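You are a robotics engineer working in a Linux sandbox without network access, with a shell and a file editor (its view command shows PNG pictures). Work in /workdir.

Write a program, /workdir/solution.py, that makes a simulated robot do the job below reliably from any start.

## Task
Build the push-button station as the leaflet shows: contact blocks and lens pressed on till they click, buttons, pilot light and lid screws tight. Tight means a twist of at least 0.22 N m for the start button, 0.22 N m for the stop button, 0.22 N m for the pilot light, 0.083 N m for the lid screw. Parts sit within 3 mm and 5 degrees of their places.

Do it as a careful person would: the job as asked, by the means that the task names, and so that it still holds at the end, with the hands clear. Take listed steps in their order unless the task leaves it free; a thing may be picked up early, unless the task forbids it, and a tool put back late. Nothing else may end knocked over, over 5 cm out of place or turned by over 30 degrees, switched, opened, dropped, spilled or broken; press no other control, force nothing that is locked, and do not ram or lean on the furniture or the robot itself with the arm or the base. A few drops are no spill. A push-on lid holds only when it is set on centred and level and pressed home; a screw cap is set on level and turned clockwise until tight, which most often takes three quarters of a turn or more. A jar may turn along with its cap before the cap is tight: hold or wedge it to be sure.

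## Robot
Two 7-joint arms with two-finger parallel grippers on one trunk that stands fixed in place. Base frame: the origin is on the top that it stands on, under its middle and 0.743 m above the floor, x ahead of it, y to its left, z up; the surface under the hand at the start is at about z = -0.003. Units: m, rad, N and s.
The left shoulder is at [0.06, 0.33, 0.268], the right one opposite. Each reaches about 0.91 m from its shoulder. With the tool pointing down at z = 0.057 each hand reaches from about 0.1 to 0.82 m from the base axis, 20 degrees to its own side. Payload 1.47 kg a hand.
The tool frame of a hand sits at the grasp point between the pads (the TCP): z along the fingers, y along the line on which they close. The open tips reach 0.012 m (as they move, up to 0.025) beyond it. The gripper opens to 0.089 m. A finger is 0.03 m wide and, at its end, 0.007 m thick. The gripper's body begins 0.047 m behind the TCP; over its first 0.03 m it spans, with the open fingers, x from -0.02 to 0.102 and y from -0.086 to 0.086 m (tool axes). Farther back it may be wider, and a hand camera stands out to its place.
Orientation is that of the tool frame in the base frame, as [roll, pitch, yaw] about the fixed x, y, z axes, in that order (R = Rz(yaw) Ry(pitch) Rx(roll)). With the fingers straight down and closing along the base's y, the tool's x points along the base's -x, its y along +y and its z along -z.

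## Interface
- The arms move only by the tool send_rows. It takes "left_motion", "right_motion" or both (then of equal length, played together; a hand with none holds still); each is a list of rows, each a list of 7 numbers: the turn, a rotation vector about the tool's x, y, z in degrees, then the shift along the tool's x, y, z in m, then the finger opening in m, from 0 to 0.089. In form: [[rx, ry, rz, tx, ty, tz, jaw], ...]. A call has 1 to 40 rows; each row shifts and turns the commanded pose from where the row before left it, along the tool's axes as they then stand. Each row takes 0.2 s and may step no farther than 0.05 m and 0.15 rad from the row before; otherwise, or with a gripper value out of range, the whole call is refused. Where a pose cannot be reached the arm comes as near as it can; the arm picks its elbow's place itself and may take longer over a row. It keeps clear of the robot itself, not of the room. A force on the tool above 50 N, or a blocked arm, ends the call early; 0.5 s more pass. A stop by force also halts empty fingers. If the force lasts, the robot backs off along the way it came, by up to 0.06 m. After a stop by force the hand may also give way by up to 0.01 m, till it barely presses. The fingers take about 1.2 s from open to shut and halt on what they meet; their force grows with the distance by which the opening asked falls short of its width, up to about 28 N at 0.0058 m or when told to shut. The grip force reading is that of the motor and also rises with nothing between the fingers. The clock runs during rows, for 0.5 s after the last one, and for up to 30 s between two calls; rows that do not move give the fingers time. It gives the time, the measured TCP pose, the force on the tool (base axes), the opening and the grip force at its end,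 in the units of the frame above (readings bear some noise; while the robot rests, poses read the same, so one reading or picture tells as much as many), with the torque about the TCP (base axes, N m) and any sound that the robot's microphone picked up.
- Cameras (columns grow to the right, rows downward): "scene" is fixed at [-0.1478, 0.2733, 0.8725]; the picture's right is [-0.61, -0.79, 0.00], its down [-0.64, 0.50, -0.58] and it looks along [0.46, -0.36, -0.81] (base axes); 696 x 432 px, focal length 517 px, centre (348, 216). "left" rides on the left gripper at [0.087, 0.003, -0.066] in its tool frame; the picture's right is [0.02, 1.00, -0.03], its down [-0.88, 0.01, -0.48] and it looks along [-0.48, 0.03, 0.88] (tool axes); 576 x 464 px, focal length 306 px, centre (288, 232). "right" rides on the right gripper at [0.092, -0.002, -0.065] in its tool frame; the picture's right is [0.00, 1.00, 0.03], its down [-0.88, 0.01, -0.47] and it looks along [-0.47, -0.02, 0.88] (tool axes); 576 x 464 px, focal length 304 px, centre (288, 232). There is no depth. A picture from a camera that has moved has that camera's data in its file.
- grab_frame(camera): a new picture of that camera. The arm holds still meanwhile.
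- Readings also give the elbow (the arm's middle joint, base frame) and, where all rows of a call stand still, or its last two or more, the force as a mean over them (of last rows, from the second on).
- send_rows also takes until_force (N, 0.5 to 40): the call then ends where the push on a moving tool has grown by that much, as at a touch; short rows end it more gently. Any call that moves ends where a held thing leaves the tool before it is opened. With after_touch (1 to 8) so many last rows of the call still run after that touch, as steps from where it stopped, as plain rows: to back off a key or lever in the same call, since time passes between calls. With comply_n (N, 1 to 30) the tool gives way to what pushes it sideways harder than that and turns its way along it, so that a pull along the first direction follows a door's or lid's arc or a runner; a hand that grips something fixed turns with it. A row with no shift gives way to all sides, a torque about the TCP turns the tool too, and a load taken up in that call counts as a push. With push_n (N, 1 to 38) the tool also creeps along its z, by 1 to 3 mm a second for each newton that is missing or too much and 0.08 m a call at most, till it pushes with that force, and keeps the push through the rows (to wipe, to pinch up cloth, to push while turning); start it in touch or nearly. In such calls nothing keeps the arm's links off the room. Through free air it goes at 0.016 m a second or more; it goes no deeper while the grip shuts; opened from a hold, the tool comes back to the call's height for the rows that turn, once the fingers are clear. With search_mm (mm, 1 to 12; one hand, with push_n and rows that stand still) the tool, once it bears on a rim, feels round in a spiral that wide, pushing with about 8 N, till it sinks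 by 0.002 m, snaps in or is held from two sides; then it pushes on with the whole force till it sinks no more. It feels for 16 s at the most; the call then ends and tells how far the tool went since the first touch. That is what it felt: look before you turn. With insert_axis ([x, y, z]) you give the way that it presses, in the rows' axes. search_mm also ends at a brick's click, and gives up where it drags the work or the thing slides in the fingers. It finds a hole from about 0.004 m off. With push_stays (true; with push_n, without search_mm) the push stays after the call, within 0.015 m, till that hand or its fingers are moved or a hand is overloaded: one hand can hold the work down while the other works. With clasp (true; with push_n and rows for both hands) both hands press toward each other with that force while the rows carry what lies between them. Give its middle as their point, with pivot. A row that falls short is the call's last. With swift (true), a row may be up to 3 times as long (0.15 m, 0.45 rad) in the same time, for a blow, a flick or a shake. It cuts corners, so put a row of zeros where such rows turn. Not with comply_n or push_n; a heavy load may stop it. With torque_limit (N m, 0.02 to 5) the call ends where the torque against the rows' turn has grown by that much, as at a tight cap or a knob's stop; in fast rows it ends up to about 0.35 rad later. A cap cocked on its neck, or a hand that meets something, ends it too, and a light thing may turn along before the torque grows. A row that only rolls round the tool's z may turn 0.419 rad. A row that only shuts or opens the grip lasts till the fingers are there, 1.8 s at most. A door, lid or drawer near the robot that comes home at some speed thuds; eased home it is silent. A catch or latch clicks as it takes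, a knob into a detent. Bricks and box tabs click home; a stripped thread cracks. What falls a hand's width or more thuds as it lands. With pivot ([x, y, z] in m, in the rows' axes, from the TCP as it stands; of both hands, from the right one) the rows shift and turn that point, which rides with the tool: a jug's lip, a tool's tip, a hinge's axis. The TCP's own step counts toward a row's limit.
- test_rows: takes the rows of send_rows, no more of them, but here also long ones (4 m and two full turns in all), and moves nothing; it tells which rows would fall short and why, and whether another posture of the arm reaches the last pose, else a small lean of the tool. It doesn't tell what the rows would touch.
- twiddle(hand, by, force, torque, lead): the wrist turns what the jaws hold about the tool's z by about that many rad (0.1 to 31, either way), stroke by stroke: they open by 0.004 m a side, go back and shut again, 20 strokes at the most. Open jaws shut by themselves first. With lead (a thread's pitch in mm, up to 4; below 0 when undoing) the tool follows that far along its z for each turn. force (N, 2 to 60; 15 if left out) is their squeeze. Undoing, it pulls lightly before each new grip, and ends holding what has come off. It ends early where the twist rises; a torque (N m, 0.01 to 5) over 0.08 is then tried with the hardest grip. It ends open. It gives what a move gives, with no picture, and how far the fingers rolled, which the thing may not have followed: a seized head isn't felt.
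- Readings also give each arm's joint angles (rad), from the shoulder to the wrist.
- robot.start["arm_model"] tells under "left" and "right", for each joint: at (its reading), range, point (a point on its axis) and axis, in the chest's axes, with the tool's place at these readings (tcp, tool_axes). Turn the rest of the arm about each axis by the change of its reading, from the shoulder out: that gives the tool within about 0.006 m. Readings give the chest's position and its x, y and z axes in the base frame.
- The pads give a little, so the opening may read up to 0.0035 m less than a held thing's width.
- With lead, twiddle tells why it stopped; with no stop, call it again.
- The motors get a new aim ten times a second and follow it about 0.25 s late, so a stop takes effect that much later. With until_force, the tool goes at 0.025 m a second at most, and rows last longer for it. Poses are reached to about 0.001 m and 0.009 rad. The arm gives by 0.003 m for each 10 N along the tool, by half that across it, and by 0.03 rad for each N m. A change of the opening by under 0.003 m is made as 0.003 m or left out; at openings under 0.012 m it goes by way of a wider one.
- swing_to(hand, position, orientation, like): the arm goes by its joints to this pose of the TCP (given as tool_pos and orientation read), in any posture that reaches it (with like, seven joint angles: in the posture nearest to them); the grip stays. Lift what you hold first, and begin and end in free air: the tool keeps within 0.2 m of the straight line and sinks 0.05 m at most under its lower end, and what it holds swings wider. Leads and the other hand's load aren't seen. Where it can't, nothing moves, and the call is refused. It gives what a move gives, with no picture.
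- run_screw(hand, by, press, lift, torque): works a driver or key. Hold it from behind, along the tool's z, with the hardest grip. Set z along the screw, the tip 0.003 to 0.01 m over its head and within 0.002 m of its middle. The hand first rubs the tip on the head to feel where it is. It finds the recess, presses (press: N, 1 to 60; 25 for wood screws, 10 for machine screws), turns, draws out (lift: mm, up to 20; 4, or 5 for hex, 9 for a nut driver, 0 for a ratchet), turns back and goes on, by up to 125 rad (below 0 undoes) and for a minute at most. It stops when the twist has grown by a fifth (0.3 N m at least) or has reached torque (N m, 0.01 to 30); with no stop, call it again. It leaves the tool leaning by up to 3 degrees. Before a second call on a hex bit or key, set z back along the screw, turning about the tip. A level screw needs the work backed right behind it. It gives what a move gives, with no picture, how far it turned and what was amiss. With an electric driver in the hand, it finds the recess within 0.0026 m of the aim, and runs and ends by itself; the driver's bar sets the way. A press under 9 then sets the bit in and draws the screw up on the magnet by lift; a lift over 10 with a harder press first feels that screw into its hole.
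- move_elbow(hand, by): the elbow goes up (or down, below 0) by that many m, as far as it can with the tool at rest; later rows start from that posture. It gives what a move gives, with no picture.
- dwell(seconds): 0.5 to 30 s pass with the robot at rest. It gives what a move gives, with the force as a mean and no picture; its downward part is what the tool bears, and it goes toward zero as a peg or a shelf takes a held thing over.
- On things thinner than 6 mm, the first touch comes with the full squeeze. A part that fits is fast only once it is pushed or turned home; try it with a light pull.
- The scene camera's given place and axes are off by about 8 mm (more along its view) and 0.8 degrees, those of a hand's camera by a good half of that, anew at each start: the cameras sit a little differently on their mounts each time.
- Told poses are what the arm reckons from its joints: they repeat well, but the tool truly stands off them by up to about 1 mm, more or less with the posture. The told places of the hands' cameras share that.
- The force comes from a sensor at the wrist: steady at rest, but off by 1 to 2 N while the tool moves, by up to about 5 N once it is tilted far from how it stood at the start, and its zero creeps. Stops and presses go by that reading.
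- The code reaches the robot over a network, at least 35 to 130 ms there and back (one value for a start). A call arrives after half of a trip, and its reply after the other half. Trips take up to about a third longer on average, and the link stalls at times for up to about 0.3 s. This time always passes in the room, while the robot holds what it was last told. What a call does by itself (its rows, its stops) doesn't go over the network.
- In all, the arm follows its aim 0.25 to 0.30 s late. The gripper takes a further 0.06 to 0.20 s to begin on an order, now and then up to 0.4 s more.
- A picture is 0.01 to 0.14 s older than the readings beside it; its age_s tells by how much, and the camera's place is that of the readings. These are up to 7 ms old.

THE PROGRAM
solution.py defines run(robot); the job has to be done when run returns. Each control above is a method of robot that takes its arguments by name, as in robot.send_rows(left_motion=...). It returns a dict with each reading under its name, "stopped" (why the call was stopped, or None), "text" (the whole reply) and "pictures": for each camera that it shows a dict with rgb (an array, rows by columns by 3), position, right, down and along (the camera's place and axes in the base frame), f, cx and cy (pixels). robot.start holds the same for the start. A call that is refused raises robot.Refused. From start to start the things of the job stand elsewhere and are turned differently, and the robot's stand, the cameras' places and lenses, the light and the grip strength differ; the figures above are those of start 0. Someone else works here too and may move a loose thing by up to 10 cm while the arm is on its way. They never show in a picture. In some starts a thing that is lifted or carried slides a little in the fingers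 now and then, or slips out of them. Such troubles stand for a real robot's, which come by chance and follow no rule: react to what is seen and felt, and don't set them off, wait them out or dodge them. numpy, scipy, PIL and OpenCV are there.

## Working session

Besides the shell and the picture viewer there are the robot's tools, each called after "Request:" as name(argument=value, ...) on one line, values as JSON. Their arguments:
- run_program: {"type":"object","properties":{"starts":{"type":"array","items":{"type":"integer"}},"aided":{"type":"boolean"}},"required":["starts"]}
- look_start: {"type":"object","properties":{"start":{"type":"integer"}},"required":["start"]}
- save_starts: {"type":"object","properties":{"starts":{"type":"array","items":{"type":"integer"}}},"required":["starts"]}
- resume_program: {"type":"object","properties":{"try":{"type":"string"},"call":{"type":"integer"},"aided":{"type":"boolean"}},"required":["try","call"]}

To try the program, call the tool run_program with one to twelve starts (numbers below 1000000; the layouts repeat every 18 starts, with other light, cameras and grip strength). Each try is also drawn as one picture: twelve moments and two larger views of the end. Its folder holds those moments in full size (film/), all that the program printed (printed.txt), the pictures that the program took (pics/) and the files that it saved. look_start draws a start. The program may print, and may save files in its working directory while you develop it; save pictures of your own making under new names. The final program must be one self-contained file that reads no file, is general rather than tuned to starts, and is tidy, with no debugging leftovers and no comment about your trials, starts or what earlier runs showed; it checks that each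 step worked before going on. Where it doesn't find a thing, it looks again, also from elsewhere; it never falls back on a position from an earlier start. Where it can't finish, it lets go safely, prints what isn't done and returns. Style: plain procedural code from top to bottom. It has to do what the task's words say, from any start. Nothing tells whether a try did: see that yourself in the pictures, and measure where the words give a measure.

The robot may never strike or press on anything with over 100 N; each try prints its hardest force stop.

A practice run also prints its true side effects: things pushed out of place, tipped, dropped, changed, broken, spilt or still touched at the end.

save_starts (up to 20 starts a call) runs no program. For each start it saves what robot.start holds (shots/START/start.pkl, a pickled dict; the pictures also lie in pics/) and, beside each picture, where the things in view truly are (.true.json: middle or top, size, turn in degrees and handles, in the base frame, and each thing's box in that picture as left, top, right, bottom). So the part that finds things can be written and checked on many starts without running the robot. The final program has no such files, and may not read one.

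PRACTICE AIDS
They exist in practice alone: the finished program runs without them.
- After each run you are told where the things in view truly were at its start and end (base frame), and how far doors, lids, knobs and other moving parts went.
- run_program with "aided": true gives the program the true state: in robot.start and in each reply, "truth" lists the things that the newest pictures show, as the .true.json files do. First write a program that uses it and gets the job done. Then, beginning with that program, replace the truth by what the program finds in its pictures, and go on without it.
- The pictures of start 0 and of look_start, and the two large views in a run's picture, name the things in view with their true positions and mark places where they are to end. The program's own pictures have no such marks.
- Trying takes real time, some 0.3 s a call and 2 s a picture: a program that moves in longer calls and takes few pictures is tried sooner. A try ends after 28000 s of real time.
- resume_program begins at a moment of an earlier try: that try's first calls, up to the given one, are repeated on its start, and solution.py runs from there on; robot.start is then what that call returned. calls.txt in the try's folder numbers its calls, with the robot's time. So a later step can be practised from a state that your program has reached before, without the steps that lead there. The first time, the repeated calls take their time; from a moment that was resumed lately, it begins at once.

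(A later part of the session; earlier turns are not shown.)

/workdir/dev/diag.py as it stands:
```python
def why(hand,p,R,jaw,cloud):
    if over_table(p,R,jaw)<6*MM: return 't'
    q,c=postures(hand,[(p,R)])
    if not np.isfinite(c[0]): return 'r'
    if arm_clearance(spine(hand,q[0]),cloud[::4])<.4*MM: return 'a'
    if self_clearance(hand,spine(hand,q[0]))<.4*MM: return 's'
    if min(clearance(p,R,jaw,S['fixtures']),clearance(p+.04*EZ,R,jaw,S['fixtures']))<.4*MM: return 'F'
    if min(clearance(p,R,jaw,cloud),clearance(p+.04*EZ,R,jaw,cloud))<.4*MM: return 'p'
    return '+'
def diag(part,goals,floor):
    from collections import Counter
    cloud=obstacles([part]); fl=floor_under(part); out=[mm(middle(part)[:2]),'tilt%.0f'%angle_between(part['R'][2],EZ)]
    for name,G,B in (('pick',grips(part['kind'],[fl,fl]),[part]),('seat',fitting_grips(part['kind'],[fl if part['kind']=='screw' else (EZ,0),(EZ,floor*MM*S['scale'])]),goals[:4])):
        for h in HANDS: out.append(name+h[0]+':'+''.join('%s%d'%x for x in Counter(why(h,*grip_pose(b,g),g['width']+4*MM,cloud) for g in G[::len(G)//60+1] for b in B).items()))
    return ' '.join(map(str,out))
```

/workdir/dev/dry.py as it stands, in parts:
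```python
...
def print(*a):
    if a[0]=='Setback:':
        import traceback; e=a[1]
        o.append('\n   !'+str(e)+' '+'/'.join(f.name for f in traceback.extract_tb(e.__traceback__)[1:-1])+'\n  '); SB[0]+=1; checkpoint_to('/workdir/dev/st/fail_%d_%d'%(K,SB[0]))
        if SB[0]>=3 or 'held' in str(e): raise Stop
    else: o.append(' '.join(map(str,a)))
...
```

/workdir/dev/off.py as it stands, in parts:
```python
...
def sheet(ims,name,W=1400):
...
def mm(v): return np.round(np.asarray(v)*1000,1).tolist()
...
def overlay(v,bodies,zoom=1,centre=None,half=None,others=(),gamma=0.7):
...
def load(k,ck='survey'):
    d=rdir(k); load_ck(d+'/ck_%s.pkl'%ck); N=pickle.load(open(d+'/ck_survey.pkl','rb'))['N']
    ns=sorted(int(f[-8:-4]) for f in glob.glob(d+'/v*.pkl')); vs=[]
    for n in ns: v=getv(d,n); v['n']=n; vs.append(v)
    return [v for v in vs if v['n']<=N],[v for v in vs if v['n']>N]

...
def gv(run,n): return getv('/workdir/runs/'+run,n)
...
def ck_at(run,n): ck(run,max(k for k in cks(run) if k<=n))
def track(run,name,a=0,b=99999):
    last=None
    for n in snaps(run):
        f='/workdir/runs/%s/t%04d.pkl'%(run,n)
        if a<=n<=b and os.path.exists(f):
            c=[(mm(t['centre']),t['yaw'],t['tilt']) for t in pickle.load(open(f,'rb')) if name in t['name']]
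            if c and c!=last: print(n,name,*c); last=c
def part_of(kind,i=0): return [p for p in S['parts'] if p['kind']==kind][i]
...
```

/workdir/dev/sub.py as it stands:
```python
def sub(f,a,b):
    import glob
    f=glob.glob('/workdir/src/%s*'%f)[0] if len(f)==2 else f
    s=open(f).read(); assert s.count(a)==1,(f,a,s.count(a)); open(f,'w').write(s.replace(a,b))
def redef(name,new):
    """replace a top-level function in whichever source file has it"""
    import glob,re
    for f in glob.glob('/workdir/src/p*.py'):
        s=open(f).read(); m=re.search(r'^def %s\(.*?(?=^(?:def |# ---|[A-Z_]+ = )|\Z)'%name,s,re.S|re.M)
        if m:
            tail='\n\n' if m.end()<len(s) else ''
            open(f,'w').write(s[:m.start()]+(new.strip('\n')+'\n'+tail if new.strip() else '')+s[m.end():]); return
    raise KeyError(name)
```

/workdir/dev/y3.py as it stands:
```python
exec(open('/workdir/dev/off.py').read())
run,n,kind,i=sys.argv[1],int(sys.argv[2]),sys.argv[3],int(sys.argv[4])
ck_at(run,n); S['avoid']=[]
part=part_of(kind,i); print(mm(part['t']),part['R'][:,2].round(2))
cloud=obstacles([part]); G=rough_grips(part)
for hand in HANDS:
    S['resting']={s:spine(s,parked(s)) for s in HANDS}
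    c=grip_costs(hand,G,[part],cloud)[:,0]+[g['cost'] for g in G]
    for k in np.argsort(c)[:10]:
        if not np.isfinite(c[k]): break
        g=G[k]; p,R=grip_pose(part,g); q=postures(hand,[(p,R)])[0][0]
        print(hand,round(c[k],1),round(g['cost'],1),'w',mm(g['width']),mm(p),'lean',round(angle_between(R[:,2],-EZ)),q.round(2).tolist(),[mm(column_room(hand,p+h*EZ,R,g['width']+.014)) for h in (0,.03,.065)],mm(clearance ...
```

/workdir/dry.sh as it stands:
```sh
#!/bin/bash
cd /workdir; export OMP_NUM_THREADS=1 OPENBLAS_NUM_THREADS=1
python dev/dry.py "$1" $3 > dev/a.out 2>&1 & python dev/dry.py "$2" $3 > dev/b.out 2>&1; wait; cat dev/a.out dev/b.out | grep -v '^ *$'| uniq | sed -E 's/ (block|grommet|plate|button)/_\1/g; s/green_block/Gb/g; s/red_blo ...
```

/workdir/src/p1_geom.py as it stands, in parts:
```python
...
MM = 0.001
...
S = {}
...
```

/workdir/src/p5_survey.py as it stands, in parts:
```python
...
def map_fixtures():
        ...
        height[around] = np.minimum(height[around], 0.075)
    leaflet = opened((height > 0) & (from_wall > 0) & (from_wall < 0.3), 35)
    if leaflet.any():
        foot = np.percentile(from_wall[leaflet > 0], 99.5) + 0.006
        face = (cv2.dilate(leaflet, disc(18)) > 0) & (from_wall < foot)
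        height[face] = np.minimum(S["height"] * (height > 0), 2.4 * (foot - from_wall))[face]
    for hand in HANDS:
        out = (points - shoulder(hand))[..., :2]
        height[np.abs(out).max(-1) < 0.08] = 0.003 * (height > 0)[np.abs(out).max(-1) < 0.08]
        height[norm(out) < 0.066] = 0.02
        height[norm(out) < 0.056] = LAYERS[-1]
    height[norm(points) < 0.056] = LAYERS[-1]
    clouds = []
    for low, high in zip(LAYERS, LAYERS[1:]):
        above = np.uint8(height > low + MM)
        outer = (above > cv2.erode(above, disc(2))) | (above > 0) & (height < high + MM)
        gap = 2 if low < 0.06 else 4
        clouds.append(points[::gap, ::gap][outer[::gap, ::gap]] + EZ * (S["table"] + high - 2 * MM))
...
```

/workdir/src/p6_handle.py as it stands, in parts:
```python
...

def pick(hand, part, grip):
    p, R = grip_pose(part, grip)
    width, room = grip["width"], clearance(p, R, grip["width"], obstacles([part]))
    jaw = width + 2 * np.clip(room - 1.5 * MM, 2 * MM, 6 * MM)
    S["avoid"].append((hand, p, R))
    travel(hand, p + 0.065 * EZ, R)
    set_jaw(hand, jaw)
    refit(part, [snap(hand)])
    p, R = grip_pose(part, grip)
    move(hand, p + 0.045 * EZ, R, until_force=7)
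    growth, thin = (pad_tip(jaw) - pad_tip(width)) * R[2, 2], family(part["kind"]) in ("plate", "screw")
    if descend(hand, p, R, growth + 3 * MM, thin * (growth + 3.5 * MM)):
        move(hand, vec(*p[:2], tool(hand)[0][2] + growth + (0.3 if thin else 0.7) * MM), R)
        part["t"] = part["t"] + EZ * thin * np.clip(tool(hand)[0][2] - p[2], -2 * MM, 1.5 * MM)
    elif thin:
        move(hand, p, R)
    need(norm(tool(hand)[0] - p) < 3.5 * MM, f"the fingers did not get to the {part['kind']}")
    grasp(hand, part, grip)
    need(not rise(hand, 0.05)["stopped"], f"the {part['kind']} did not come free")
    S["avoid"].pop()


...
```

View /workdir/v/a.png

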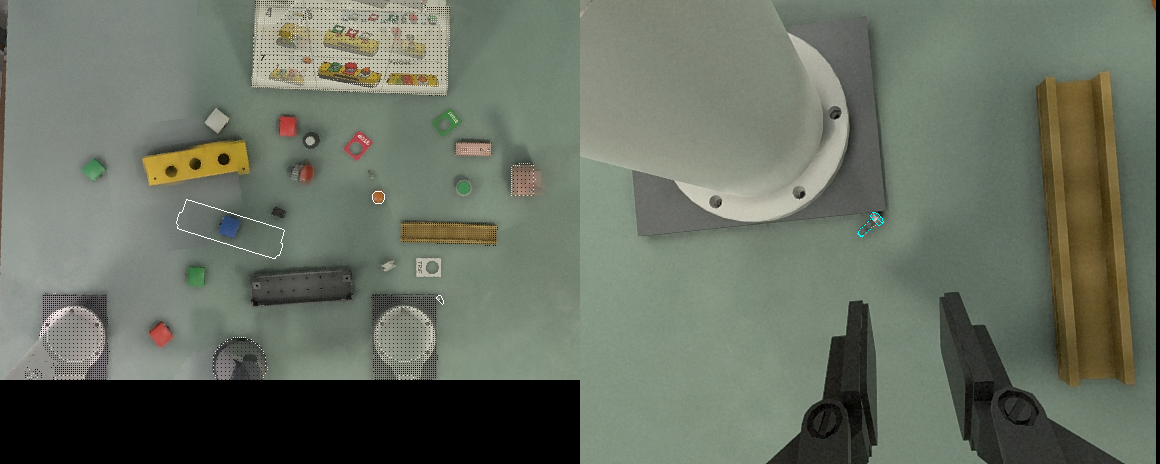

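```bash
cd /workdir && export OMP_NUM_THREADS=1 OPENBLAS_NUM_THREADS=1 && python3 - <<'EOF'
exec(open('/workdir/dev/off.py').read())
track('055_start99','screw',1070,1200)
# any part ever seen inside the plate outline, and its height
seen=set()
for f in glob.glob('/workdir/runs/0[45]*/t*.pkl'):
    for t in pickle.load(open(f,'rb')):
        c=np.array(t['centre'])
        if abs(c[0]-.06)<.085 and abs(abs(c[1])-.33)<.07 and c[2]<.05: seen.add((f.split('/')[3],t['name'],tuple(mm(c))))
print(sorted(seen)[:30])
EOF
grep -n "lid screw" runs/055_start99/printed.txt | tail -2 | cut -c1-300
```

```text
1074 screw ([317.0, 99.0, 53.0], 12.0, 0)
[]
```

```bash
cd /workdir && export OMP_NUM_THREADS=1 OPENBLAS_NUM_THREADS=1 && python3 - <<'EOF'
exec(open('/workdir/dev/off.py').read())
run='055_start99'; ck_at(run,1080)
sheet([overlay(gv(run,n),[],3,(.11,-.386,0),60) for n in (1074,1085,1089)],'a',1100)
EOF
```

```text
(no output)
```

View /workdir/v/a.png

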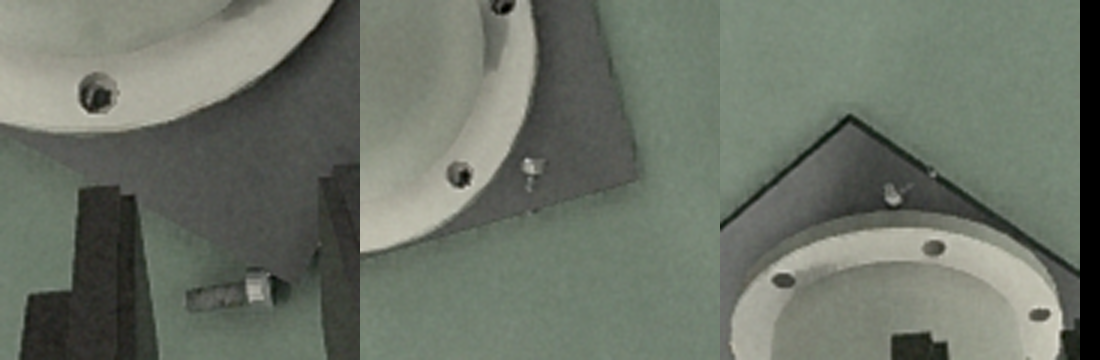

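```bash
cd /workdir && export OMP_NUM_THREADS=1 OPENBLAS_NUM_THREADS=1 && cat > /tmp/e1.py <<'EOF'
exec(open('dev/sub.py').read())
sub('p5','''        height[np.abs(out).max(-1) < 0.08] = 0.003 * (height > 0)[np.abs(out).max(-1) < 0.08]
''','''        height[np.abs(out).max(-1) < 0.084] = 0
''')
EOF
python3 /tmp/e1.py && sed -i 's/^part=part_of(kind,i)/map_fixtures(); part=part_of(kind,i)/' dev/y3.py && python3 dev/y3.py 055_start99 1057 screw 1 | cut -c1-170; python3 dev/y3.py 053_start86 230 "red block" 0 | cut -c1-170| head -16;  python3 dev/y3.py 053_start86 230 "red block" 1 | cut -c1-170| head -16
```

```text
[121.8, -407.4, -1.3] [0.8  0.57 0.17]
left 9.3 2.5 w 9.4 [143.3, -392.0, 23.6] lean 55 [1.15, 1.09, 0.17, 1.21, 1.08, 0.91, -2.05] [517.7, 517.7, 517.7] 12.1
left 10.6 4.1 w 9.6 [144.9, -394.6, 23.6] lean 55 [1.15, 1.37, 0.14, 0.69, 0.87, 1.27, -1.95] [571.6, 570.6, 570.5] 5.5
left 10.9 3.1 w 9.1 [139.0, -395.1, 23.6] lean 55 [1.15, 1.09, 0.17, 1.2, 1.08, 0.9, -2.04] [518.5, 518.5, 518.5] 8.1
left 11.7 4.7 w 9.3 [140.0, -396.5, 23.6] lean 55 [1.16, 1.37, 0.15, 0.69, 0.87, 1.27, -1.95] [572.0, 570.9, 570.9] 8.3
left 13.7 4.3 w 9.3 [142.1, -395.7, 25.5] lean 42 [1.21, 1.26, 0.11, 0.79, 0.69, 1.17, -1.84] [571.8, 571.8, 571.7] 9.5
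left 14.1 3.9 w 9.6 [138.3, -397.0, 25.5] lean 42 [1.22, 1.26, 0.12, 0.79, 0.69, 1.16, -1.83] [572.0, 572.0, 572.0] 8.1
left 14.2 2.5 w 9.4 [140.8, -393.7, 25.5] lean 42 [1.22, 1.05, 0.14, 1.19, 0.82, 0.83, -1.8] [524.7, 524.7, 525.9] 4.2
left 16.1 5.3 w 8.5 [134.5, -398.5, 25.5] lean 42 [1.22, 1.26, 0.12, 0.78, 0.69, 1.16, -1.83] [572.4, 572.4, 572.4] 7.9
left 16.3 4.2 w 9.3 [139.6, -396.6, 25.9] lean 31 [1.28, 1.22, 0.09, 0.8, 0.51, 1.13, -1.7] [573.8, 573.8, 573.8] 5.5
left 17.3 3.6 w 9.6 [136.3, -397.8, 25.9] lean 31 [1.28, 1.22, 0.09, 0.79, 0.51, 1.12, -1.7] [574.2, 574.2, 574.1] 2.1
right 11.7 4.1 w 9.6 [144.9, -394.6, 23.6] lean 55 [1.56, -1.05, -1.82, 2.72, -0.99, 1.79, -2.55] [6.8, 6.8, -1.7] 5.5
right 12.9 6.1 w 8.9 [146.2, -397.6, 23.6] lean 55 [0.41, 0.21, -0.56, 2.77, -0.15, 1.13, 2.97] [9.5, 9.5, 8.8] 3.5
right 13.7 7.0 w 10.2 [141.0, -398.5, 23.6] lean 55 [1.38, -1.14, -1.83, 2.67, -0.97, 1.82, -2.47] [6.0, 6.0, 4.7] 6.4
right 14.4 7.0 w 17.9 [134.7, -406.6, 23.6] lean 55 [-2.31, -1.21, 1.86, 2.62, 0.83, 1.68, 2.23] [17.2, 17.2, 13.0] 3.8
right 14.5 4.7 w 9.3 [140.0, -396.5, 23.6] lean 55 [1.55, -1.01, -1.83, 2.74, -0.98, 1.75, -2.57] [4.5, 4.5, -5.4] 8.3
right 15.1 8.4 w 17.3 [135.6, -405.0, 23.6] lean 55 [-2.13, -1.14, 1.87, 2.65, 0.77, 1.57, 2.22] [11.8, 11.8, 8.2] 5.9
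right 15.2 2.5 w 9.4 [143.3, -392.0, 23.6] lean 55 [1.74, -0.88, -1.82, 2.8, -0.99, 1.67, -2.66] [5.0, -5.0, -10.7] 12.1
right 15.6 4.8 w 18.2 [129.8, -403.4, 25.9] lean 31 [-0.88, -0.31, 0.0, 3.06, 0.04, 0.94, 0.03] [-7.9, -7.9, -7.4] 8.0
right 15.9 4.3 w 9.3 [142.1, -395.7, 25.5] lean 42 [-0.22, -0.15, 0.14, 3.0, -0.33, 0.99, 2.97] [-2.2, -2.2, -7.7] 9.5
right 16.4 6.5 w 9.4 [128.7, -410.0, 23.6] lean 55 [-2.28, 0.16, 0.66, 2.85, 0.27, 1.08, -2.97] [6.7, 4.6, -5.9] 18.6
[282.5, -84.2, -1.6] [0. 0. 1.]
[42.4, 241.4, 0.9] [-0.65 -0.76  0.  ]
left 6.8 3.7 w 33.6 [53.0, 210.1, 24.9] lean 31 [1.2, -0.32, 0.03, 3.08, 0.35, 0.9, 0.23] [1.8, 1.8, 0.3] 17.5
left 7.3 3.8 w 33.6 [55.2, 208.3, 22.8] lean 55 [0.57, 0.21, 0.47, 2.76, 0.23, 1.12, -2.97] [21.8, 20.1, 11.6] 20.7
left 7.6 3.9 w 35.4 [49.0, 208.6, 22.7] lean 55 [0.74, 0.24, 0.48, 2.72, 0.14, 1.15, -2.97] [22.5, 22.5, 16.3] 20.7
left 7.9 3.8 w 33.6 [53.7, 209.5, 24.6] lean 42 [1.44, -0.08, -0.31, 2.93, 0.31, 0.99, -2.97] [8.0, 8.0, 5.0] 20.1
left 7.9 3.9 w 35.4 [47.3, 211.1, 27.9] lean 55 [0.69, 0.21, 0.52, 2.73, 0.15, 1.17, -2.97] [19.4, 19.4, 12.3] 22.8
left 8.2 3.7 w 33.6 [53.0, 210.1, 24.9] lean 31 [1.2, -0.33, 0.03, 3.08, 0.35, 0.9, -2.91] [2.2, 2.2, 0.3] 16.1
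left 9.1 4.6 w 35.0 [48.8, 209.3, 24.5] lean 42 [2.17, -0.07, -0.9, 2.89, 0.19, 1.01, -2.97] [3.1, 3.1, 3.9] 13.8
left 9.2 3.8 w 33.6 [48.1, 214.3, 29.8] lean 42 [1.24, -0.13, -0.09, 2.95, 0.33, 1.02, -2.97] [6.3, 5.7, -1.2] 18.7
left 9.3 3.5 w 41.2 [37.0, 220.0, 22.4] lean 55 [0.71, 0.21, 0.53, 2.77, 0.17, 1.13, -2.97] [12.6, 12.6, 5.4] 11.6
left 10.0 4.4 w 40.5 [40.2, 216.9, 24.4] lean 31 [1.4, -0.31, -0.01, 3.07, 0.27, 0.9, 0.2] [-2.5, -2.5, -2.2] 13.6
right 7.0 3.7 w 35.8 [53.0, 214.9, 22.7] lean 55 [1.21, 0.63, 0.09, 2.0, 1.33, 0.93, -2.5] [363.0, 361.2, 361.1] 18.4
right 8.2 4.0 w 35.4 [50.2, 216.1, 27.9] lean 55 [1.22, 0.61, 0.09, 2.01, 1.33, 0.93, -2.49] [363.1, 361.6, 361.5] 17.7
right 9.8 3.8 w 33.6 [55.2, 208.3, 22.8] lean 55 [1.28, 0.54, 0.06, 2.16, 1.68, 0.8, -2.6] [292.7, 292.7, 292.8] 20.7
right 10.3 3.9 w 36.4 [41.8, 223.0, 27.9] lean 55 [1.24, 0.62, 0.09, 1.99, 1.35, 0.92, -2.48] [366.9, 366.6, 366.6] 10.5
right 10.6 4.0 w 33.6 [52.9, 210.2, 28.0] lean 55 [1.29, 0.52, 0.06, 2.16, 1.68, 0.79, -2.58] [293.5, 293.5, 293.7] 23.6
```

```bash
cd /workdir; grep -B9 "did not get to the green plate" runs/055_start124/log.txt | sed -E 's/ T \[[^]]*\]//; s/ [0-9.]+\/[0-9]+ send_rows/ sr/' | cut -c1-260 | head -24; echo; grep -h -B3 "did not get through" runs/055_start120/log.txt runs/055_start112/log.txt | sed -E 's/ T \[[^]]*\]//; s/ [0-9.]+\/[0-9]+ send_rows/ sr/' | cut -c1-300; grep "take green plate" runs/055_start124/log.txt
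```

```text
527 959.4/1226 swing_to l 0 {'position': [0.332, -0.27, 0.187]} [332.5, -270.1, 186.4] F [-0.6, 0.4, -0.7] w 0.0652 g 0.1 q [1.11, 0.72, 0.05, 1.13, -0.04, 1.3, -2.22]
528 sr l 4 {} [294.7, -349.0, 85.6] F [0.1, 1.0, -1.0] w 0.0652 g 0.1 q [1.22, 1.19, 0.07, 0.59, -0.06, 1.36, -2.13]
529 sr l 1 {} [295.1, -349.1, 84.7] F [-0.7, 0.5, -0.6] w 0.06 g 0.0 q [1.22, 1.19, 0.07, 0.6, -0.06, 1.36, -2.13]
530 snap left 1228
   # refit green plate [0.4, -0.2, -0.0] -1.0 0.72
531 sr l 1 {'until_force': 7} [296.3, -349.2, 65.2] F [-0.6, 0.4, -0.4] w 0.06 g 0.0 q [1.21, 1.2, 0.08, 0.63, -0.07, 1.31, -2.15]
532 sr l 5 {'until_force': 7.0} [296.4, -349.2, 25.4] F [-0.7, 0.5, -0.5] w 0.06 g 0.1 q [1.21, 1.25, 0.08, 0.66, -0.08, 1.24, -2.14]
533 sr l 11 {'until_force': 4.0} [296.0, -349.2, 21.5] F [-0.8, 1.1, 0.7] w 0.0604 g 0.6 q [1.21, 1.26, 0.08, 0.65, -0.08, 1.24, -2.14] stopped in row 8 (left hand): TOUCH
534 sr l 1 {} [296.1, -349.1, 23.6] F [-0.6, 0.4, -0.5] w 0.06 g 0.1 q [1.21, 1.23, 0.08, 0.7, -0.08, 1.21, -2.15]
!! Setback: the fingers did not get to the green plate
--
   # take green plate 7.52 left [296.0, -349.2, -0.1] grip [0.0, -7.3, 23.5] w 48.7 lean 0 0 to 0
536 sr l 1 {} [295.6, -349.0, 85.9] F [-0.7, 0.6, -0.6] w 0.06 g 0.1 q [1.21, 1.17, 0.09, 0.63, -0.09, 1.34, -2.15]
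537 sr l 1 {} [296.1, -349.1, 86.7] F [-0.8, 0.5, -0.6] w 0.06 g 0.1 q [1.21, 1.17, 0.09, 0.62, -0.09, 1.34, -2.15]
538 snap left 1240
   # refit green plate [0.0, 0.3, -1.5] 0.0 0.73
539 sr l 1 {'until_force': 7} [295.3, -348.9, 64.8] F [-0.6, 0.6, -0.7] w 0.06 g 0.0 q [1.2, 1.18, 0.09, 0.67, -0.09, 1.29, -2.14]
540 sr l 4 {'until_force': 7.0} [295.5, -348.6, 24.3] F [-0.8, 0.9, -0.2] w 0.06 g 0.1 q [1.2, 1.23, 0.09, 0.7, -0.09, 1.21, -2.13]
541 sr l 11 {'until_force': 4.0} [296.3, -348.9, 21.6] F [-1.2, 0.7, -0.2] w 0.0604 g 0.1 q [1.2, 1.25, 0.09, 0.67, -0.1, 1.23, -2.13] stopped in row 7 (left hand): TOUCH
542 sr l 1 {} [296.1, -348.8, 23.8] F [-0.7, 0.6, -0.8] w 0.06 g 0.1 q [1.2, 1.25, 0.1, 0.67, -0.1, 1.23, -2.14]
!! Setback: the fingers did not get to the green plate
--
605 1087.0/1326 swing_to r 0 {'position': [0.296, -0.349, 0.187]} [296.0, -348.7, 186.6] F [0.8, 0.1, 0.6] w 0.0552 g 0.1 q [-0.06, -0.84, -0.02, 2.83, -0.02, 1.15, -2.7]
606 sr r 3 {} [296.3, -348.9, 87.4] F [0.5, -0.2, 0.5] w 0.0552 g 0.1 q [0.0, -0.61, -0.11, 3.02, -0.09, 0.73, -2.9]

529 sr l 1 {} [190.4, -275.1, 98.0] F [-1.0, 1.3, 0.0] w 0.0524 g 0.1 q [1.1, 0.86, 0.26, 1.17, 0.1, 1.36, 0.98] left hand out of reach, approached as far as the arm can: row 1 (row 1: the arm would meet the other arm; short by 0.024 m and 0.122 rad)
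530 sr l 1 {} [190.3, -275.1, 98.0] F [-1.0, 1.3, 0.0] w 0.0524 g 0.0 q [1.1, 0.86, 0.26, 1.17, 0.1, 1.36, 0.98] left hand out of reach, approached as far as the arm can: row 1 (row 1: the arm would meet the other arm; short by 0.023 m and 0.122 rad)
531 sr l 1 {} [190.4, -275.1, 98.0] F [-1.0, 1.3, 0.1] w 0.0524 g 0.1 q [1.1, 0.86, 0.26, 1.17, 0.1, 1.36, 0.98] left hand out of reach, approached as far as the arm can: row 1 (row 1: the arm would meet the other arm; short by 0.023 m and 0.122 rad)
!! Setback: the left arm did not get through
--
   # take red plate 11.38 right [170.2, -290.1, -3.2] grip [0.0, -22.4, 29.8] w 34.4 lean 31 31 to [348.6, -232.0, -4.5]
- swing_to REFUSED it found no way there; nothing moved [285.5, -296.4, 385.0] [-0.05, -0.4, -0.02, 1.98, 0.19, 2.07, -2.57]
- swing_to REFUSED it found no way there; nothing moved [294.2, -297.3, 384.2] [0.14, -0.39, -0.08, 1.96, 0.09, 2.04, -2.51]
!! Setback: the right arm did not get through
--
599 sr l 2 {} [200.3, -275.2, 125.6] F [-1.0, 1.5, 0.1] w 0.0524 g 0.1 q [1.2, 0.88, 0.06, 1.03, 0.24, 1.5, 0.78] left hand out of reach, approached as far as the arm can: row 1 (row 1: the arm would meet the other arm; short by 0.023 m and 0.0 rad)
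600 sr l 2 {} [200.3, -275.2, 125.6] F [-0.9, 1.6, 0.2] w 0.0524 g 0.0 q [1.2, 0.88, 0.06, 1.03, 0.24, 1.5, 0.78] left hand out of reach, approached as far as the arm can: row 1 (row 1: the arm would meet the other arm; short by 0.023 m and 0.0 rad)
601 sr l 2 {} [200.3, -275.2, 125.6] F [-0.9, 1.6, 0.0] w 0.0524 g 0.1 q [1.2, 0.88, 0.06, 1.03, 0.24, 1.5, 0.78] left hand out of reach, approached as far as the arm can: row 1 (row 1: the arm would meet the other arm; short by 0.023 m and 0.0 rad)
!! Setback: the left arm did not get through
--
581 sr l 4 {} [222.4, -261.7, 189.3] F [0.0, -0.4, 0.6] w 0.0499 g 0.0 q [1.19, 0.55, 0.05, 1.4, 0.19, 1.23, 1.33] left hand out of reach, approached as far as the arm can: row 1 (row 1: the arm would meet the other arm; short by 0.026 m and 0.0 rad)
582 sr l 4 {} [222.5, -261.6, 189.6] F [0.0, -0.4, 0.5] w 0.0499 g 0.0 q [1.19, 0.55, 0.05, 1.4, 0.19, 1.23, 1.33] left hand out of reach, approached as far as the arm can: row 1 (row 1: the arm would meet the other arm; short by 0.028 m and 0.0 rad)
583 sr l 4 {} [222.6, -261.6, 189.5] F [0.1, -0.4, 0.6] w 0.0499 g 0.0 q [1.19, 0.55, 0.05, 1.4, 0.19, 1.23, 1.33] left hand out of reach, approached as far as the arm can: row 1 (row 1: the arm would meet the other arm; short by 0.028 m and 0.0 rad)
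!! Setback: the left arm did not get through
--
588 sr l 5 {} [211.9, -289.3, 104.7] F [0.1, -0.3, 0.5] w 0.0499 g 0.0 q [0.95, 0.79, 0.33, 1.35, 0.27, 1.12, -1.35] left hand out of reach, approached as far as the arm can: row 1 (row 1: the arm would meet the other arm; short by 0.004 m and 0.105 rad)
589 sr l 5 {} [211.9, -289.3, 104.7] F [0.1, -0.3, 0.6] w 0.0499 g 0.1 q [0.95, 0.79, 0.33, 1.35, 0.27, 1.12, -1.35] left hand out of reach, approached as far as the arm can: row 1 (row 1: the arm would meet the other arm; short by 0.004 m and 0.105 rad)
590 sr l 5 {} [211.9, -289.3, 104.7] F [0.0, -0.2, 0.6] w 0.0499 g 0.1 q [0.95, 0.79, 0.33, 1.35, 0.27, 1.12, -1.35] left hand out of reach, approached as far as the arm can: row 1 (row 1: the arm would meet the other arm; short by 0.004 m and 0.105 rad)
!! Setback: the left arm did not get through
--
605 sr r 1 {} [257.4, -442.9, 16.5] F [0.5, 0.2, 0.6] w 0.0449 g 27.4 q [-0.51, -0.28, -0.01, 3.1, -0.02, 0.31, -0.22]
606 sr r 3 {} [256.6, -442.6, 67.0] F [0.5, 0.2, 0.1] w 0.0449 g 27.2 q [-0.51, -0.58, -0.02, 3.08, -0.02, 0.64, -0.22]
607 1119.1/1303 swing_to r 0 {'position': [0.263, -0.445, 0.192]} [262.9, -445.1, 192.5] F [-0.2, -0.3, 0.1] w 0.0449 g 27.4 q [-0.5, -0.44, -0.01, 2.54, -0.01, 1.43, -0.0]
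!! Setback: the right arm did not get through
   # take green plate 5.0 left [295.5, -349.0, -1.6] grip [0.0, -7.3, 23.5] w 48.7 lean 0 0 to 0
   # take green plate 7.52 left [296.0, -349.2, -0.1] grip [0.0, -7.3, 23.5] w 48.7 lean 0 0 to 0
   # take green plate 7.65 right [296.0, -348.9, -0.1] grip [0.0, -7.3, 23.5] w 48.7 lean 0 0 to 0
   # take green plate 9.3 right [295.4, -348.6, -0.2] grip [0.0, -18.2, 29.1] w 36.5 lean 22 22 to [348.7, -126.0, -3.4]
   # take green plate 9.71 right [296.6, -348.4, -0.3] grip [0.0, 9.3, 29.6] w 36.5 lean 31 31 to [363.3, -126.0, -3.4]
   # take green plate 3.59 left [355.9, -124.5, -1.5] grip [0.0, -7.3, 23.5] w 48.7 lean 0 0 to 0
```

```bash
cd /workdir && grep -A14 -E "take green plate (7.65|9.3) " runs/055_start124/log.txt | sed -E 's/ T \[[^]]*\]//; s/ [0-9.]+\/[0-9]+ send_rows/ sr/' | cut -c1-230 | grep -v swing_to| head -34; grep -B12 "did not get tight" runs/055_start119/log.txt | sed -E 's/ [0-9.]+\/[0-9]+ send_rows/ sr/; s/ q \[.*\]//' | cut -c1-150 | head -14; grep -E "level|table" runs/055_start124/log.txt | head -5 | cut -c1-200
```

```text
   # take green plate 7.65 right [296.0, -348.9, -0.1] grip [0.0, -7.3, 23.5] w 48.7 lean 0 0 to 0
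604 sr r 2 {} [332.9, -11.4, 186.8] F [0.2, 0.3, -0.1] w 0.0552 g 0.1 q [0.83, -0.12, 0.03, 2.31, 0.02, 0.95, 2.33]
606 sr r 3 {} [296.3, -348.9, 87.4] F [0.5, -0.2, 0.5] w 0.0552 g 0.1 q [0.0, -0.61, -0.11, 3.02, -0.09, 0.73, -2.9]
607 sr r 1 {} [295.9, -349.0, 86.9] F [0.4, 0.2, 0.2] w 0.06 g 0.0 q [0.0, -0.61, -0.1, 3.03, -0.09, 0.73, -2.89]
608 snap right 1328
   # refit green plate [-0.7, 0.3, -1.6] -0.3 0.76
609 sr r 1 {'until_force': 7} [295.1, -348.7, 64.8] F [0.5, 0.1, 0.4] w 0.06 g 0.1 q [0.0, -0.52, -0.11, 3.05, -0.1, 0.61, -2.88]
610 sr r 4 {'until_force': 7.0} [295.1, -348.5, 24.7] F [0.4, 0.2, 0.1] w 0.06 g 0.1 q [0.01, -0.3, -0.13, 3.07, -0.11, 0.37, -2.88]
611 sr r 11 {'until_force': 4.0} [295.9, -348.2, 21.5] F [0.1, 0.2, 0.7] w 0.0604 g 0.2 q [0.02, -0.27, -0.13, 3.07, -0.11, 0.35, -2.88] stopped in row 7 (right hand): TOUCH
612 sr r 1 {} [294.9, -349.1, 23.8] F [0.0, 0.2, 0.2] w 0.06 g 0.1 q [0.02, -0.29, -0.14, 3.07, -0.1, 0.37, -2.9]
!! Setback: the fingers did not get to the green plate
CHECKPOINT 612
== install green plate cpu 214
613 sr r 5 {} [294.1, -349.7, 73.8] F [0.9, 0.2, 0.2] w 0.06 g 0.0 q [0.01, -0.56, -0.13, 3.04, -0.11, 0.67, -2.89]
--
   # take green plate 9.3 right [295.4, -348.6, -0.2] grip [0.0, -18.2, 29.1] w 36.5 lean 22 22 to [348.7, -126.0, -3.4]
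614 sr r 5 {} [293.8, -350.2, 246.8] F [0.4, -0.4, -0.2] w 0.06 g 0.0 q [-0.01, -0.88, -0.06, 2.67, -0.04, 1.35, -2.72]
616 sr r 5 {} [297.9, -337.8, 92.2] F [0.5, 0.0, 0.4] w 0.06 g 0.0 q [0.22, -0.43, 0.02, 2.88, -0.42, 0.92, -0.78]
617 sr r 1 {} [298.0, -337.8, 92.2] F [0.3, -0.1, 0.1] w 0.048 g 0.1 q [0.22, -0.43, 0.02, 2.88, -0.42, 0.92, -0.78]
618 snap right 1344
   # refit green plate [1.3, 0.3, -1.7] 0.0 0.7
619 sr r 1 {'until_force': 7} [298.6, -337.5, 70.5] F [0.4, 0.0, 0.4] w 0.048 g 0.0 q [0.2, -0.35, 0.02, 2.9, -0.46, 0.83, -0.73]
620 sr r 5 {'until_force': 7.0} [299.8, -337.2, 31.4] F [-1.8, -0.7, 1.6] w 0.048 g 0.0 q [0.15, -0.18, 0.03, 2.91, -0.56, 0.66, -0.63] stopped in row 5 (right hand): TOUCH
621 sr r 1 {} [300.1, -338.5, 32.8] F [0.5, 0.0, 0.0] w 0.048 g 0.1 q [0.15, -0.18, 0.03, 2.9, -0.57, 0.68, -0.62]
!! Setback: the fingers did not get to the green plate
CHECKPOINT 621
== install green plate cpu 219
622 sr r 5 {} [300.0, -337.6, 83.0] F [0.7, 0.2, -0.1] w 0.048 g 0.0 q [0.2, -0.39, 0.02, 2.88, -0.44, 0.88, -0.76]
   # plancpu 5.2
867 sr r 4 {} [240.9, -37.5, 86.9] F [0.5, 1.1, 0.8] T [-0.08, 0.04, -0.01] w 0.0324 g 27.6
868 sr r 4 {} [241.0, -37.6, 86.8] F [-0.2, 1.1, 0.9] T [-0.18, -0.13, 0.02] w 0.0324 g 27.8
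869 sr r 4 {} [241.0, -37.6, 86.7] F [-0.2, 0.7, 1.0] T [-0.12, -0.19, 0.01] w 0.0324 g 28.1
870 sr r 4 {} [241.1, -37.6, 86.7] F [-0.6, 0.6, 0.9] T [-0.11, -0.26, 0.01] w 0.0324 g 27.4
871 sr r 4 {} [241.1, -37.6, 86.7] F [-0.6, 0.8, 0.7] T [-0.1, -0.2, 0.02] w 0.0324 g 27.7
872 sr r 4 {} [241.1, -37.6, 86.6] F [-0.3, 0.7, 0.9] T [-0.12, -0.19, 0.02] w 0.0324 g 27.9
873 sr r 4 {} [241.0, -37.6, 86.7] F [-0.4, 1.3, 0.9] T [-0.14, -0.13, 0.01] w 0.0324 g 27.6
874 sr r 4 {} [241.0, -37.6, 86.6] F [-0.3, 1.0, 0.8] T [-0.15, -0.25, -0.02] w 0.0324 g 28.8
   # wring 0.04
875 sr r 1 {} [241.0, -37.6, 86.6] F [0.2, 1.3, 0.8] T [-0.14, -0.19, 0.0] w 0.0324 g 27.7
876 sr r 1 {} [240.7, -37.7, 87.6] F [0.1, 0.9, 0.7] T [-0.16, 0.0, 0.0] w 0.04 g 0.1
877 sr r 3 {} [240.1, -37.5, 147.5] F [-0.3, 0.8, 0.9] T [-0.13, -0.05, 0.0] w 0.04 g 0.1
!! Setback: the start button did not get tight
scale 1.0137990231702656 table -0.0033693720617771652 wall 4.9999999999949996 0.7485340402032657 {'left': [-1.0, 2.3, -1.1, -4.6, -3.0, -0.2], 'right': [0.6, 1.8, -0.6, -8.5, -4.3, -6.3]}
```

```bash
cd /workdir && export OMP_NUM_THREADS=1 OPENBLAS_NUM_THREADS=1 && python3 - <<'EOF'
exec(open('/workdir/dev/off.py').read())
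run='055_start124'; ck_at(run,612); track(run,'green legend',0,640); track(run,'green plate',0,640); print(S['level'],S['table'])
sheet([overlay(gv(run,n),[part_of('green plate')],1) for n in (608,618)],'a',1160)
EOF
grep -B7 -E " g 2[0-9]\.[0-9] " runs/055_start124/log.txt | grep -A7 "refit .* plate" | grep -E "refit|TOUCH" | sed -E 's/ T \[[^]]*\]//; s/ [0-9.]+\/[0-9]+ send_rows/ sr/;s/ q \[.*\]//' | cut -c1-130 | head -12;  grep -E "take .* plate" runs/055_start124/log.txt
```

```text
3 green legend ([296.0, -349.0, -2.0], 165.0, 0)
637 green legend ([356.0, -126.0, 40.0], -90.0, 0)
{'left': np.float64(-0.0033815272922287864), 'right': np.float64(-0.0033693720617771652)} -0.0033693720617771652
   # refit red plate [0.2, -0.6, -0.2] -0.4 0.71
551 sr l 11 {'until_force': 4.0} [421.8, -144.2, 17.5] F [-0.9, 1.1, 0.6] w 0.06 g 0.0 stopped in row 11 (left hand): TOUCH
   # refit white plate [0.7, -0.7, -0.3] -0.1 0.65
574 sr r 9 {'until_force': 4.0} [110.7, -165.5, 23.7] F [0.2, -0.2, 0.7] w 0.0488 g 0.2 stopped in row 9 (right hand): TOUCH
   # refit white plate [-0.3, -0.2, -0.1] 0.2 0.74
591 sr r 11 {'until_force': 4.0} [163.9, -48.9, 17.3] F [0.4, 0.2, 0.7] w 0.0604 g 0.1 stopped in row 10 (right hand): TOUCH
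   # refit green plate [-0.6, -0.5, -1.5] -0.2 0.59
630 sr r 10 {'until_force': 4.0} [292.1, -365.1, 23.8] F [0.4, -0.4, 0.4] w 0.048 g 0.1 stopped in row 9 (right hand): TOUCH
   # refit green plate [-0.2, -0.0, -0.1] -0.3 0.62
652 sr l 11 {'until_force': 4.0} [355.9, -124.4, 17.7] F [-1.2, 0.8, 0.6] w 0.06 g 0.0 stopped in row 11 (left hand): TOUCH
   # take green plate 5.0 left [295.5, -349.0, -1.6] grip [0.0, -7.3, 23.5] w 48.7 lean 0 0 to 0
   # take green plate 7.52 left [296.0, -349.2, -0.1] grip [0.0, -7.3, 23.5] w 48.7 lean 0 0 to 0
   # take red plate 3.21 left [421.6, -143.4, -1.5] grip [0.0, -7.3, 23.5] w 48.7 lean 0 0 to 0
   # take white plate 9.16 right [97.9, -176.7, -1.5] grip [0.0, 9.3, 29.6] w 36.5 lean 31 31 to [167.6, -41.7, -3.4]
   # take white plate 3.97 right [164.0, -48.7, -2.2] grip [0.0, -7.3, 23.5] w 48.7 lean 0 0 to 0
   # take green plate 7.65 right [296.0, -348.9, -0.1] grip [0.0, -7.3, 23.5] w 48.7 lean 0 0 to 0
   # take green plate 9.3 right [295.4, -348.6, -0.2] grip [0.0, -18.2, 29.1] w 36.5 lean 22 22 to [348.7, -126.0, -3.4]
   # take green plate 9.71 right [296.6, -348.4, -0.3] grip [0.0, 9.3, 29.6] w 36.5 lean 31 31 to [363.3, -126.0, -3.4]
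   # take green plate 3.59 left [355.9, -124.5, -1.5] grip [0.0, -7.3, 23.5] w 48.7 lean 0 0 to 0
```

View /workdir/v/a.png

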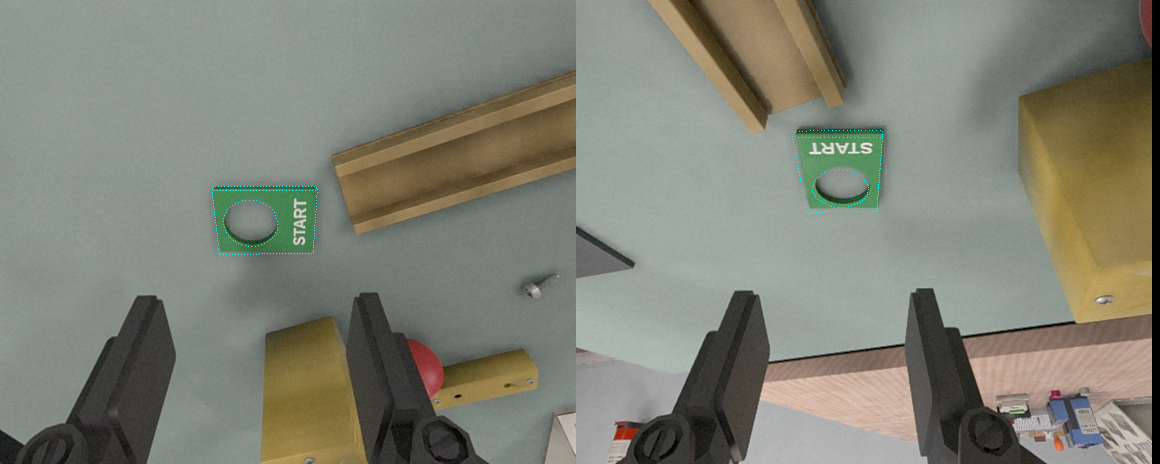

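```bash
cd /workdir && export OMP_NUM_THREADS=1 OPENBLAS_NUM_THREADS=1 && cat > /tmp/e1.py <<'EOF'
exec(open('dev/sub.py').read())
sub('p6','''def pick(hand, part, grip):
''','''def pick(hand, part, grip):
    """Takes the part off the table. Every other try opens the fingers only just wide enough."""
''')
sub('p6','''np.clip(room - 1.5 * MM, 2 * MM, 6 * MM)''','''np.clip(room - 1.5 * MM, 2 * MM, (6, 2.2)[S["in a row"] % 2] * MM)''')
EOF
python3 /tmp/e1.py
time ./dry.sh "[9,11]" "[14,4]" 2>&1 | tail -30 | cut -c1-170
```

```text
9 95s takes 32 calls 697 high 1 (157,-123,-86) base:6.0r ->(230,-120,-96) Gb:10.0l Wb:9.1l base:1.1l ->(250,-20,-96) white_grommet:9.4l Br12 Bl25 Bl35 screw:4.7l [clear s
11 189s takes 42 calls 805 high 1 (443,-396,122) base:9.6r ->(160,-90,-128) [clear Bb 1.6 6s] [clear Bb 1.2 5s] Bb:12.8l [clear Gb 1.2 17s] Gb:10.5l Gb:10.6l Gb:10.6l Gb:
   !no grip of the Gb suits its seat install
   Gb:9.6r Rb:10.3r [clear Wb 1.2 12s] Wb:9.0l base:3.0r ->(220,-80,-98) lid:10.0r Bl53 keep keep screw:6.4r screw:7.3r screw:2.5r Bl53 keep keep
14 132s takes 37 calls 764 high 13 (282,-101,-81) [clear Bb 2.4 9s] Gb:9.9r Rb:10.2l [clear Rb 7.0 6s] base:0.7l ->(280,-20,-91) white_plate:10.3r Br25 Bl25 Bl35 screw:3.
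4 117s takes 33 calls 748 high 5 (285,-188,9) base:3.4l ->(230,-120,-91) Gb:10.0l [clear Bb 2.4 7s] [clear Rb 4.7 9s] base:1.3l ->(240,-20,-101) Br12 Bl25 Bl45 screw:3.8r
real	4m45.049s
user	8m48.585s
sys	0m2.787s
```

```bash
cd /workdir && cat dry.sh; sed -n 1,200p dev/dry.py | cut -c1-200 | tail -50
```

```text
#!/bin/bash
cd /workdir; export OMP_NUM_THREADS=1 OPENBLAS_NUM_THREADS=1
python dev/dry.py "$1" $3 > dev/a.out 2>&1 & python dev/dry.py "$2" $3 > dev/b.out 2>&1; wait; cat dev/a.out dev/b.out | grep -v '^ *$'| uniq | sed -E 's/ (block|grommet|plate|button)/_\1/g; s/green_block/Gb/g; s/red_block/Rb/g; s/white_block/Wb/g; s/blue_block/Bb/g; s/\.0,/,/g;s/\.0\]/]/g'| cut -c1-520
def fly(hand,p,R):
    if _fly(hand,p,R): return True
    cloud,start,q0=obstacles(coarse=True),tool(hand),reading(hand,'joint angles'); q1=postures(hand,[(p,R)])[0][0]; w=[]
    for height in (0.09,0.15,0.25,0.39):
        a,b=raised(hand,start,q0,S['table']+height),raised(hand,(p,R),q1,S['table']+height); qa,qb=follow(hand,q0,start,a),follow(hand,q1,(p,R),b)
        if qb is None: w.append('qb'); continue
        x='qa,'*(qa is None); qa=q0 if qa is None else qa
        path=np.linspace(qa,qb,20); P,A=forward(hand,path)[:2]; sp=[spine(hand,q) for q in path]
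        pc=[path_clearance(hand,[u],[v],cloud) for u,v in zip(P,A)]; ac=[arm_clearance(u,cloud) for u in sp]; sc=[self_clearance(hand,u)+.015 for u in sp]
        for n,c in (('p',pc),('a',ac),('s',sc),('z',P[:,2]-S['table']-.04)):
            if min(c)<0.005: x+='%s%.0f@%d,'%(n,min(c)*1000,np.argmin(c))
        w.append(x+'up,'*(not is_clear(hand,start,a,cloud))+'down'*(not is_clear(hand,b,(p,R),cloud)))
    o.append('\n   FLY %s %s lean%.0f -> %s lean%.0f %s %s\n  '%(hand,mm(start[0]),angle_between(start[1][:,2],-EZ),mm(p),angle_between(R[:,2],-EZ),' | '.join(w),ctx()))
    S['flyargs']=(hand,p,R); checkpoint_to('/workdir/dev/st/fly_%d'%K)
    if sys._getframe(1).f_code.co_name=='park':
        S['robot'].q[hand]=q1; S['robot'].pose[hand]=(p,R); S['last']=S['robot'].reply(); return True
    return False
_br=brace
def brace(*a):
    old=S['brace']; r=_br(*a)
    o.append('keep' if old is S['brace'] else 'B%s%.0f'%(S['brace']['hand'][0],angle_between(S['brace']['R'][:,2],-EZ))); return r
_tap=tap
def tap(h,y,a): _tap(h,y,a); return vec(0,0,3 if a[1]==-2.7 else 0.5)
_see=see_to
def see_to(action,parts,*a):
    if action is tighten_button and len(sys.argv)<3 and len(parts)>1: checkpoint_to('/workdir/dev/st/btn_%d'%K)
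    _see(action,parts,*a)
_p=print
class Stop(Exception): pass
def print(*a):
    if a[0]=='Setback:':
        import traceback; e=a[1]
        o.append('\n   !'+str(e)+' '+'/'.join(f.name for f in traceback.extract_tb(e.__traceback__)[1:-1])+'\n  '); SB[0]+=1; checkpoint_to('/workdir/dev/st/fail_%d_%d'%(K,SB[0]))
        if SB[0]>=3 or 'held' in str(e): raise Stop
    else: o.append(' '.join(map(str,a)))
def checkpoint_to(path):
    d=os.getcwd(); os.chdir(os.path.dirname(path)); checkpoint(os.path.basename(path)); os.chdir(d)
def prepare(k):
    global K,N,SB,H
    K=k; layout(k); S.update(unloaded={h:np.zeros(3) for h in HANDS},brace=None,clicks=0,avoid=[],shaken=False); S['steps'][0].insert(1,S['steps'][0].pop()); S['handles']=[pickle.load(open('/workdir/d
    o[:]=['(%.0f,%.0f,%.0f)'%(*b['t'][:2]*1000,heading(b['R'][:,0]))]; S['last']=S['robot'].reply(); park(other_hand(S['working'])); del o[1:]
if __name__=='__main__' and len(sys.argv)>1:
  for k in eval(sys.argv[1]):
    prepare(k); t=time.time()
    if len(sys.argv)>2:
        restore(None,'/workdir/dev/st/ck_btn_%d.gz'%k); S['robot']=Fake(); S['steps']=[s for s in S['steps'] if s[0]['seat'][2]>40 and 'plate' not in s[0]['kind']]; b=S['base']; o.append('(%.0f,%.0f,%
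    S['in a row']=0
    try: build(); park(S['working'])
    except (Stop,RuntimeError) as e: o.append('STOP')
    _p(k,'%.0fs'%(time.time()-t),'takes',N[0],'calls',S['robot'].n,'high',H[0],*o,flush=True)
```

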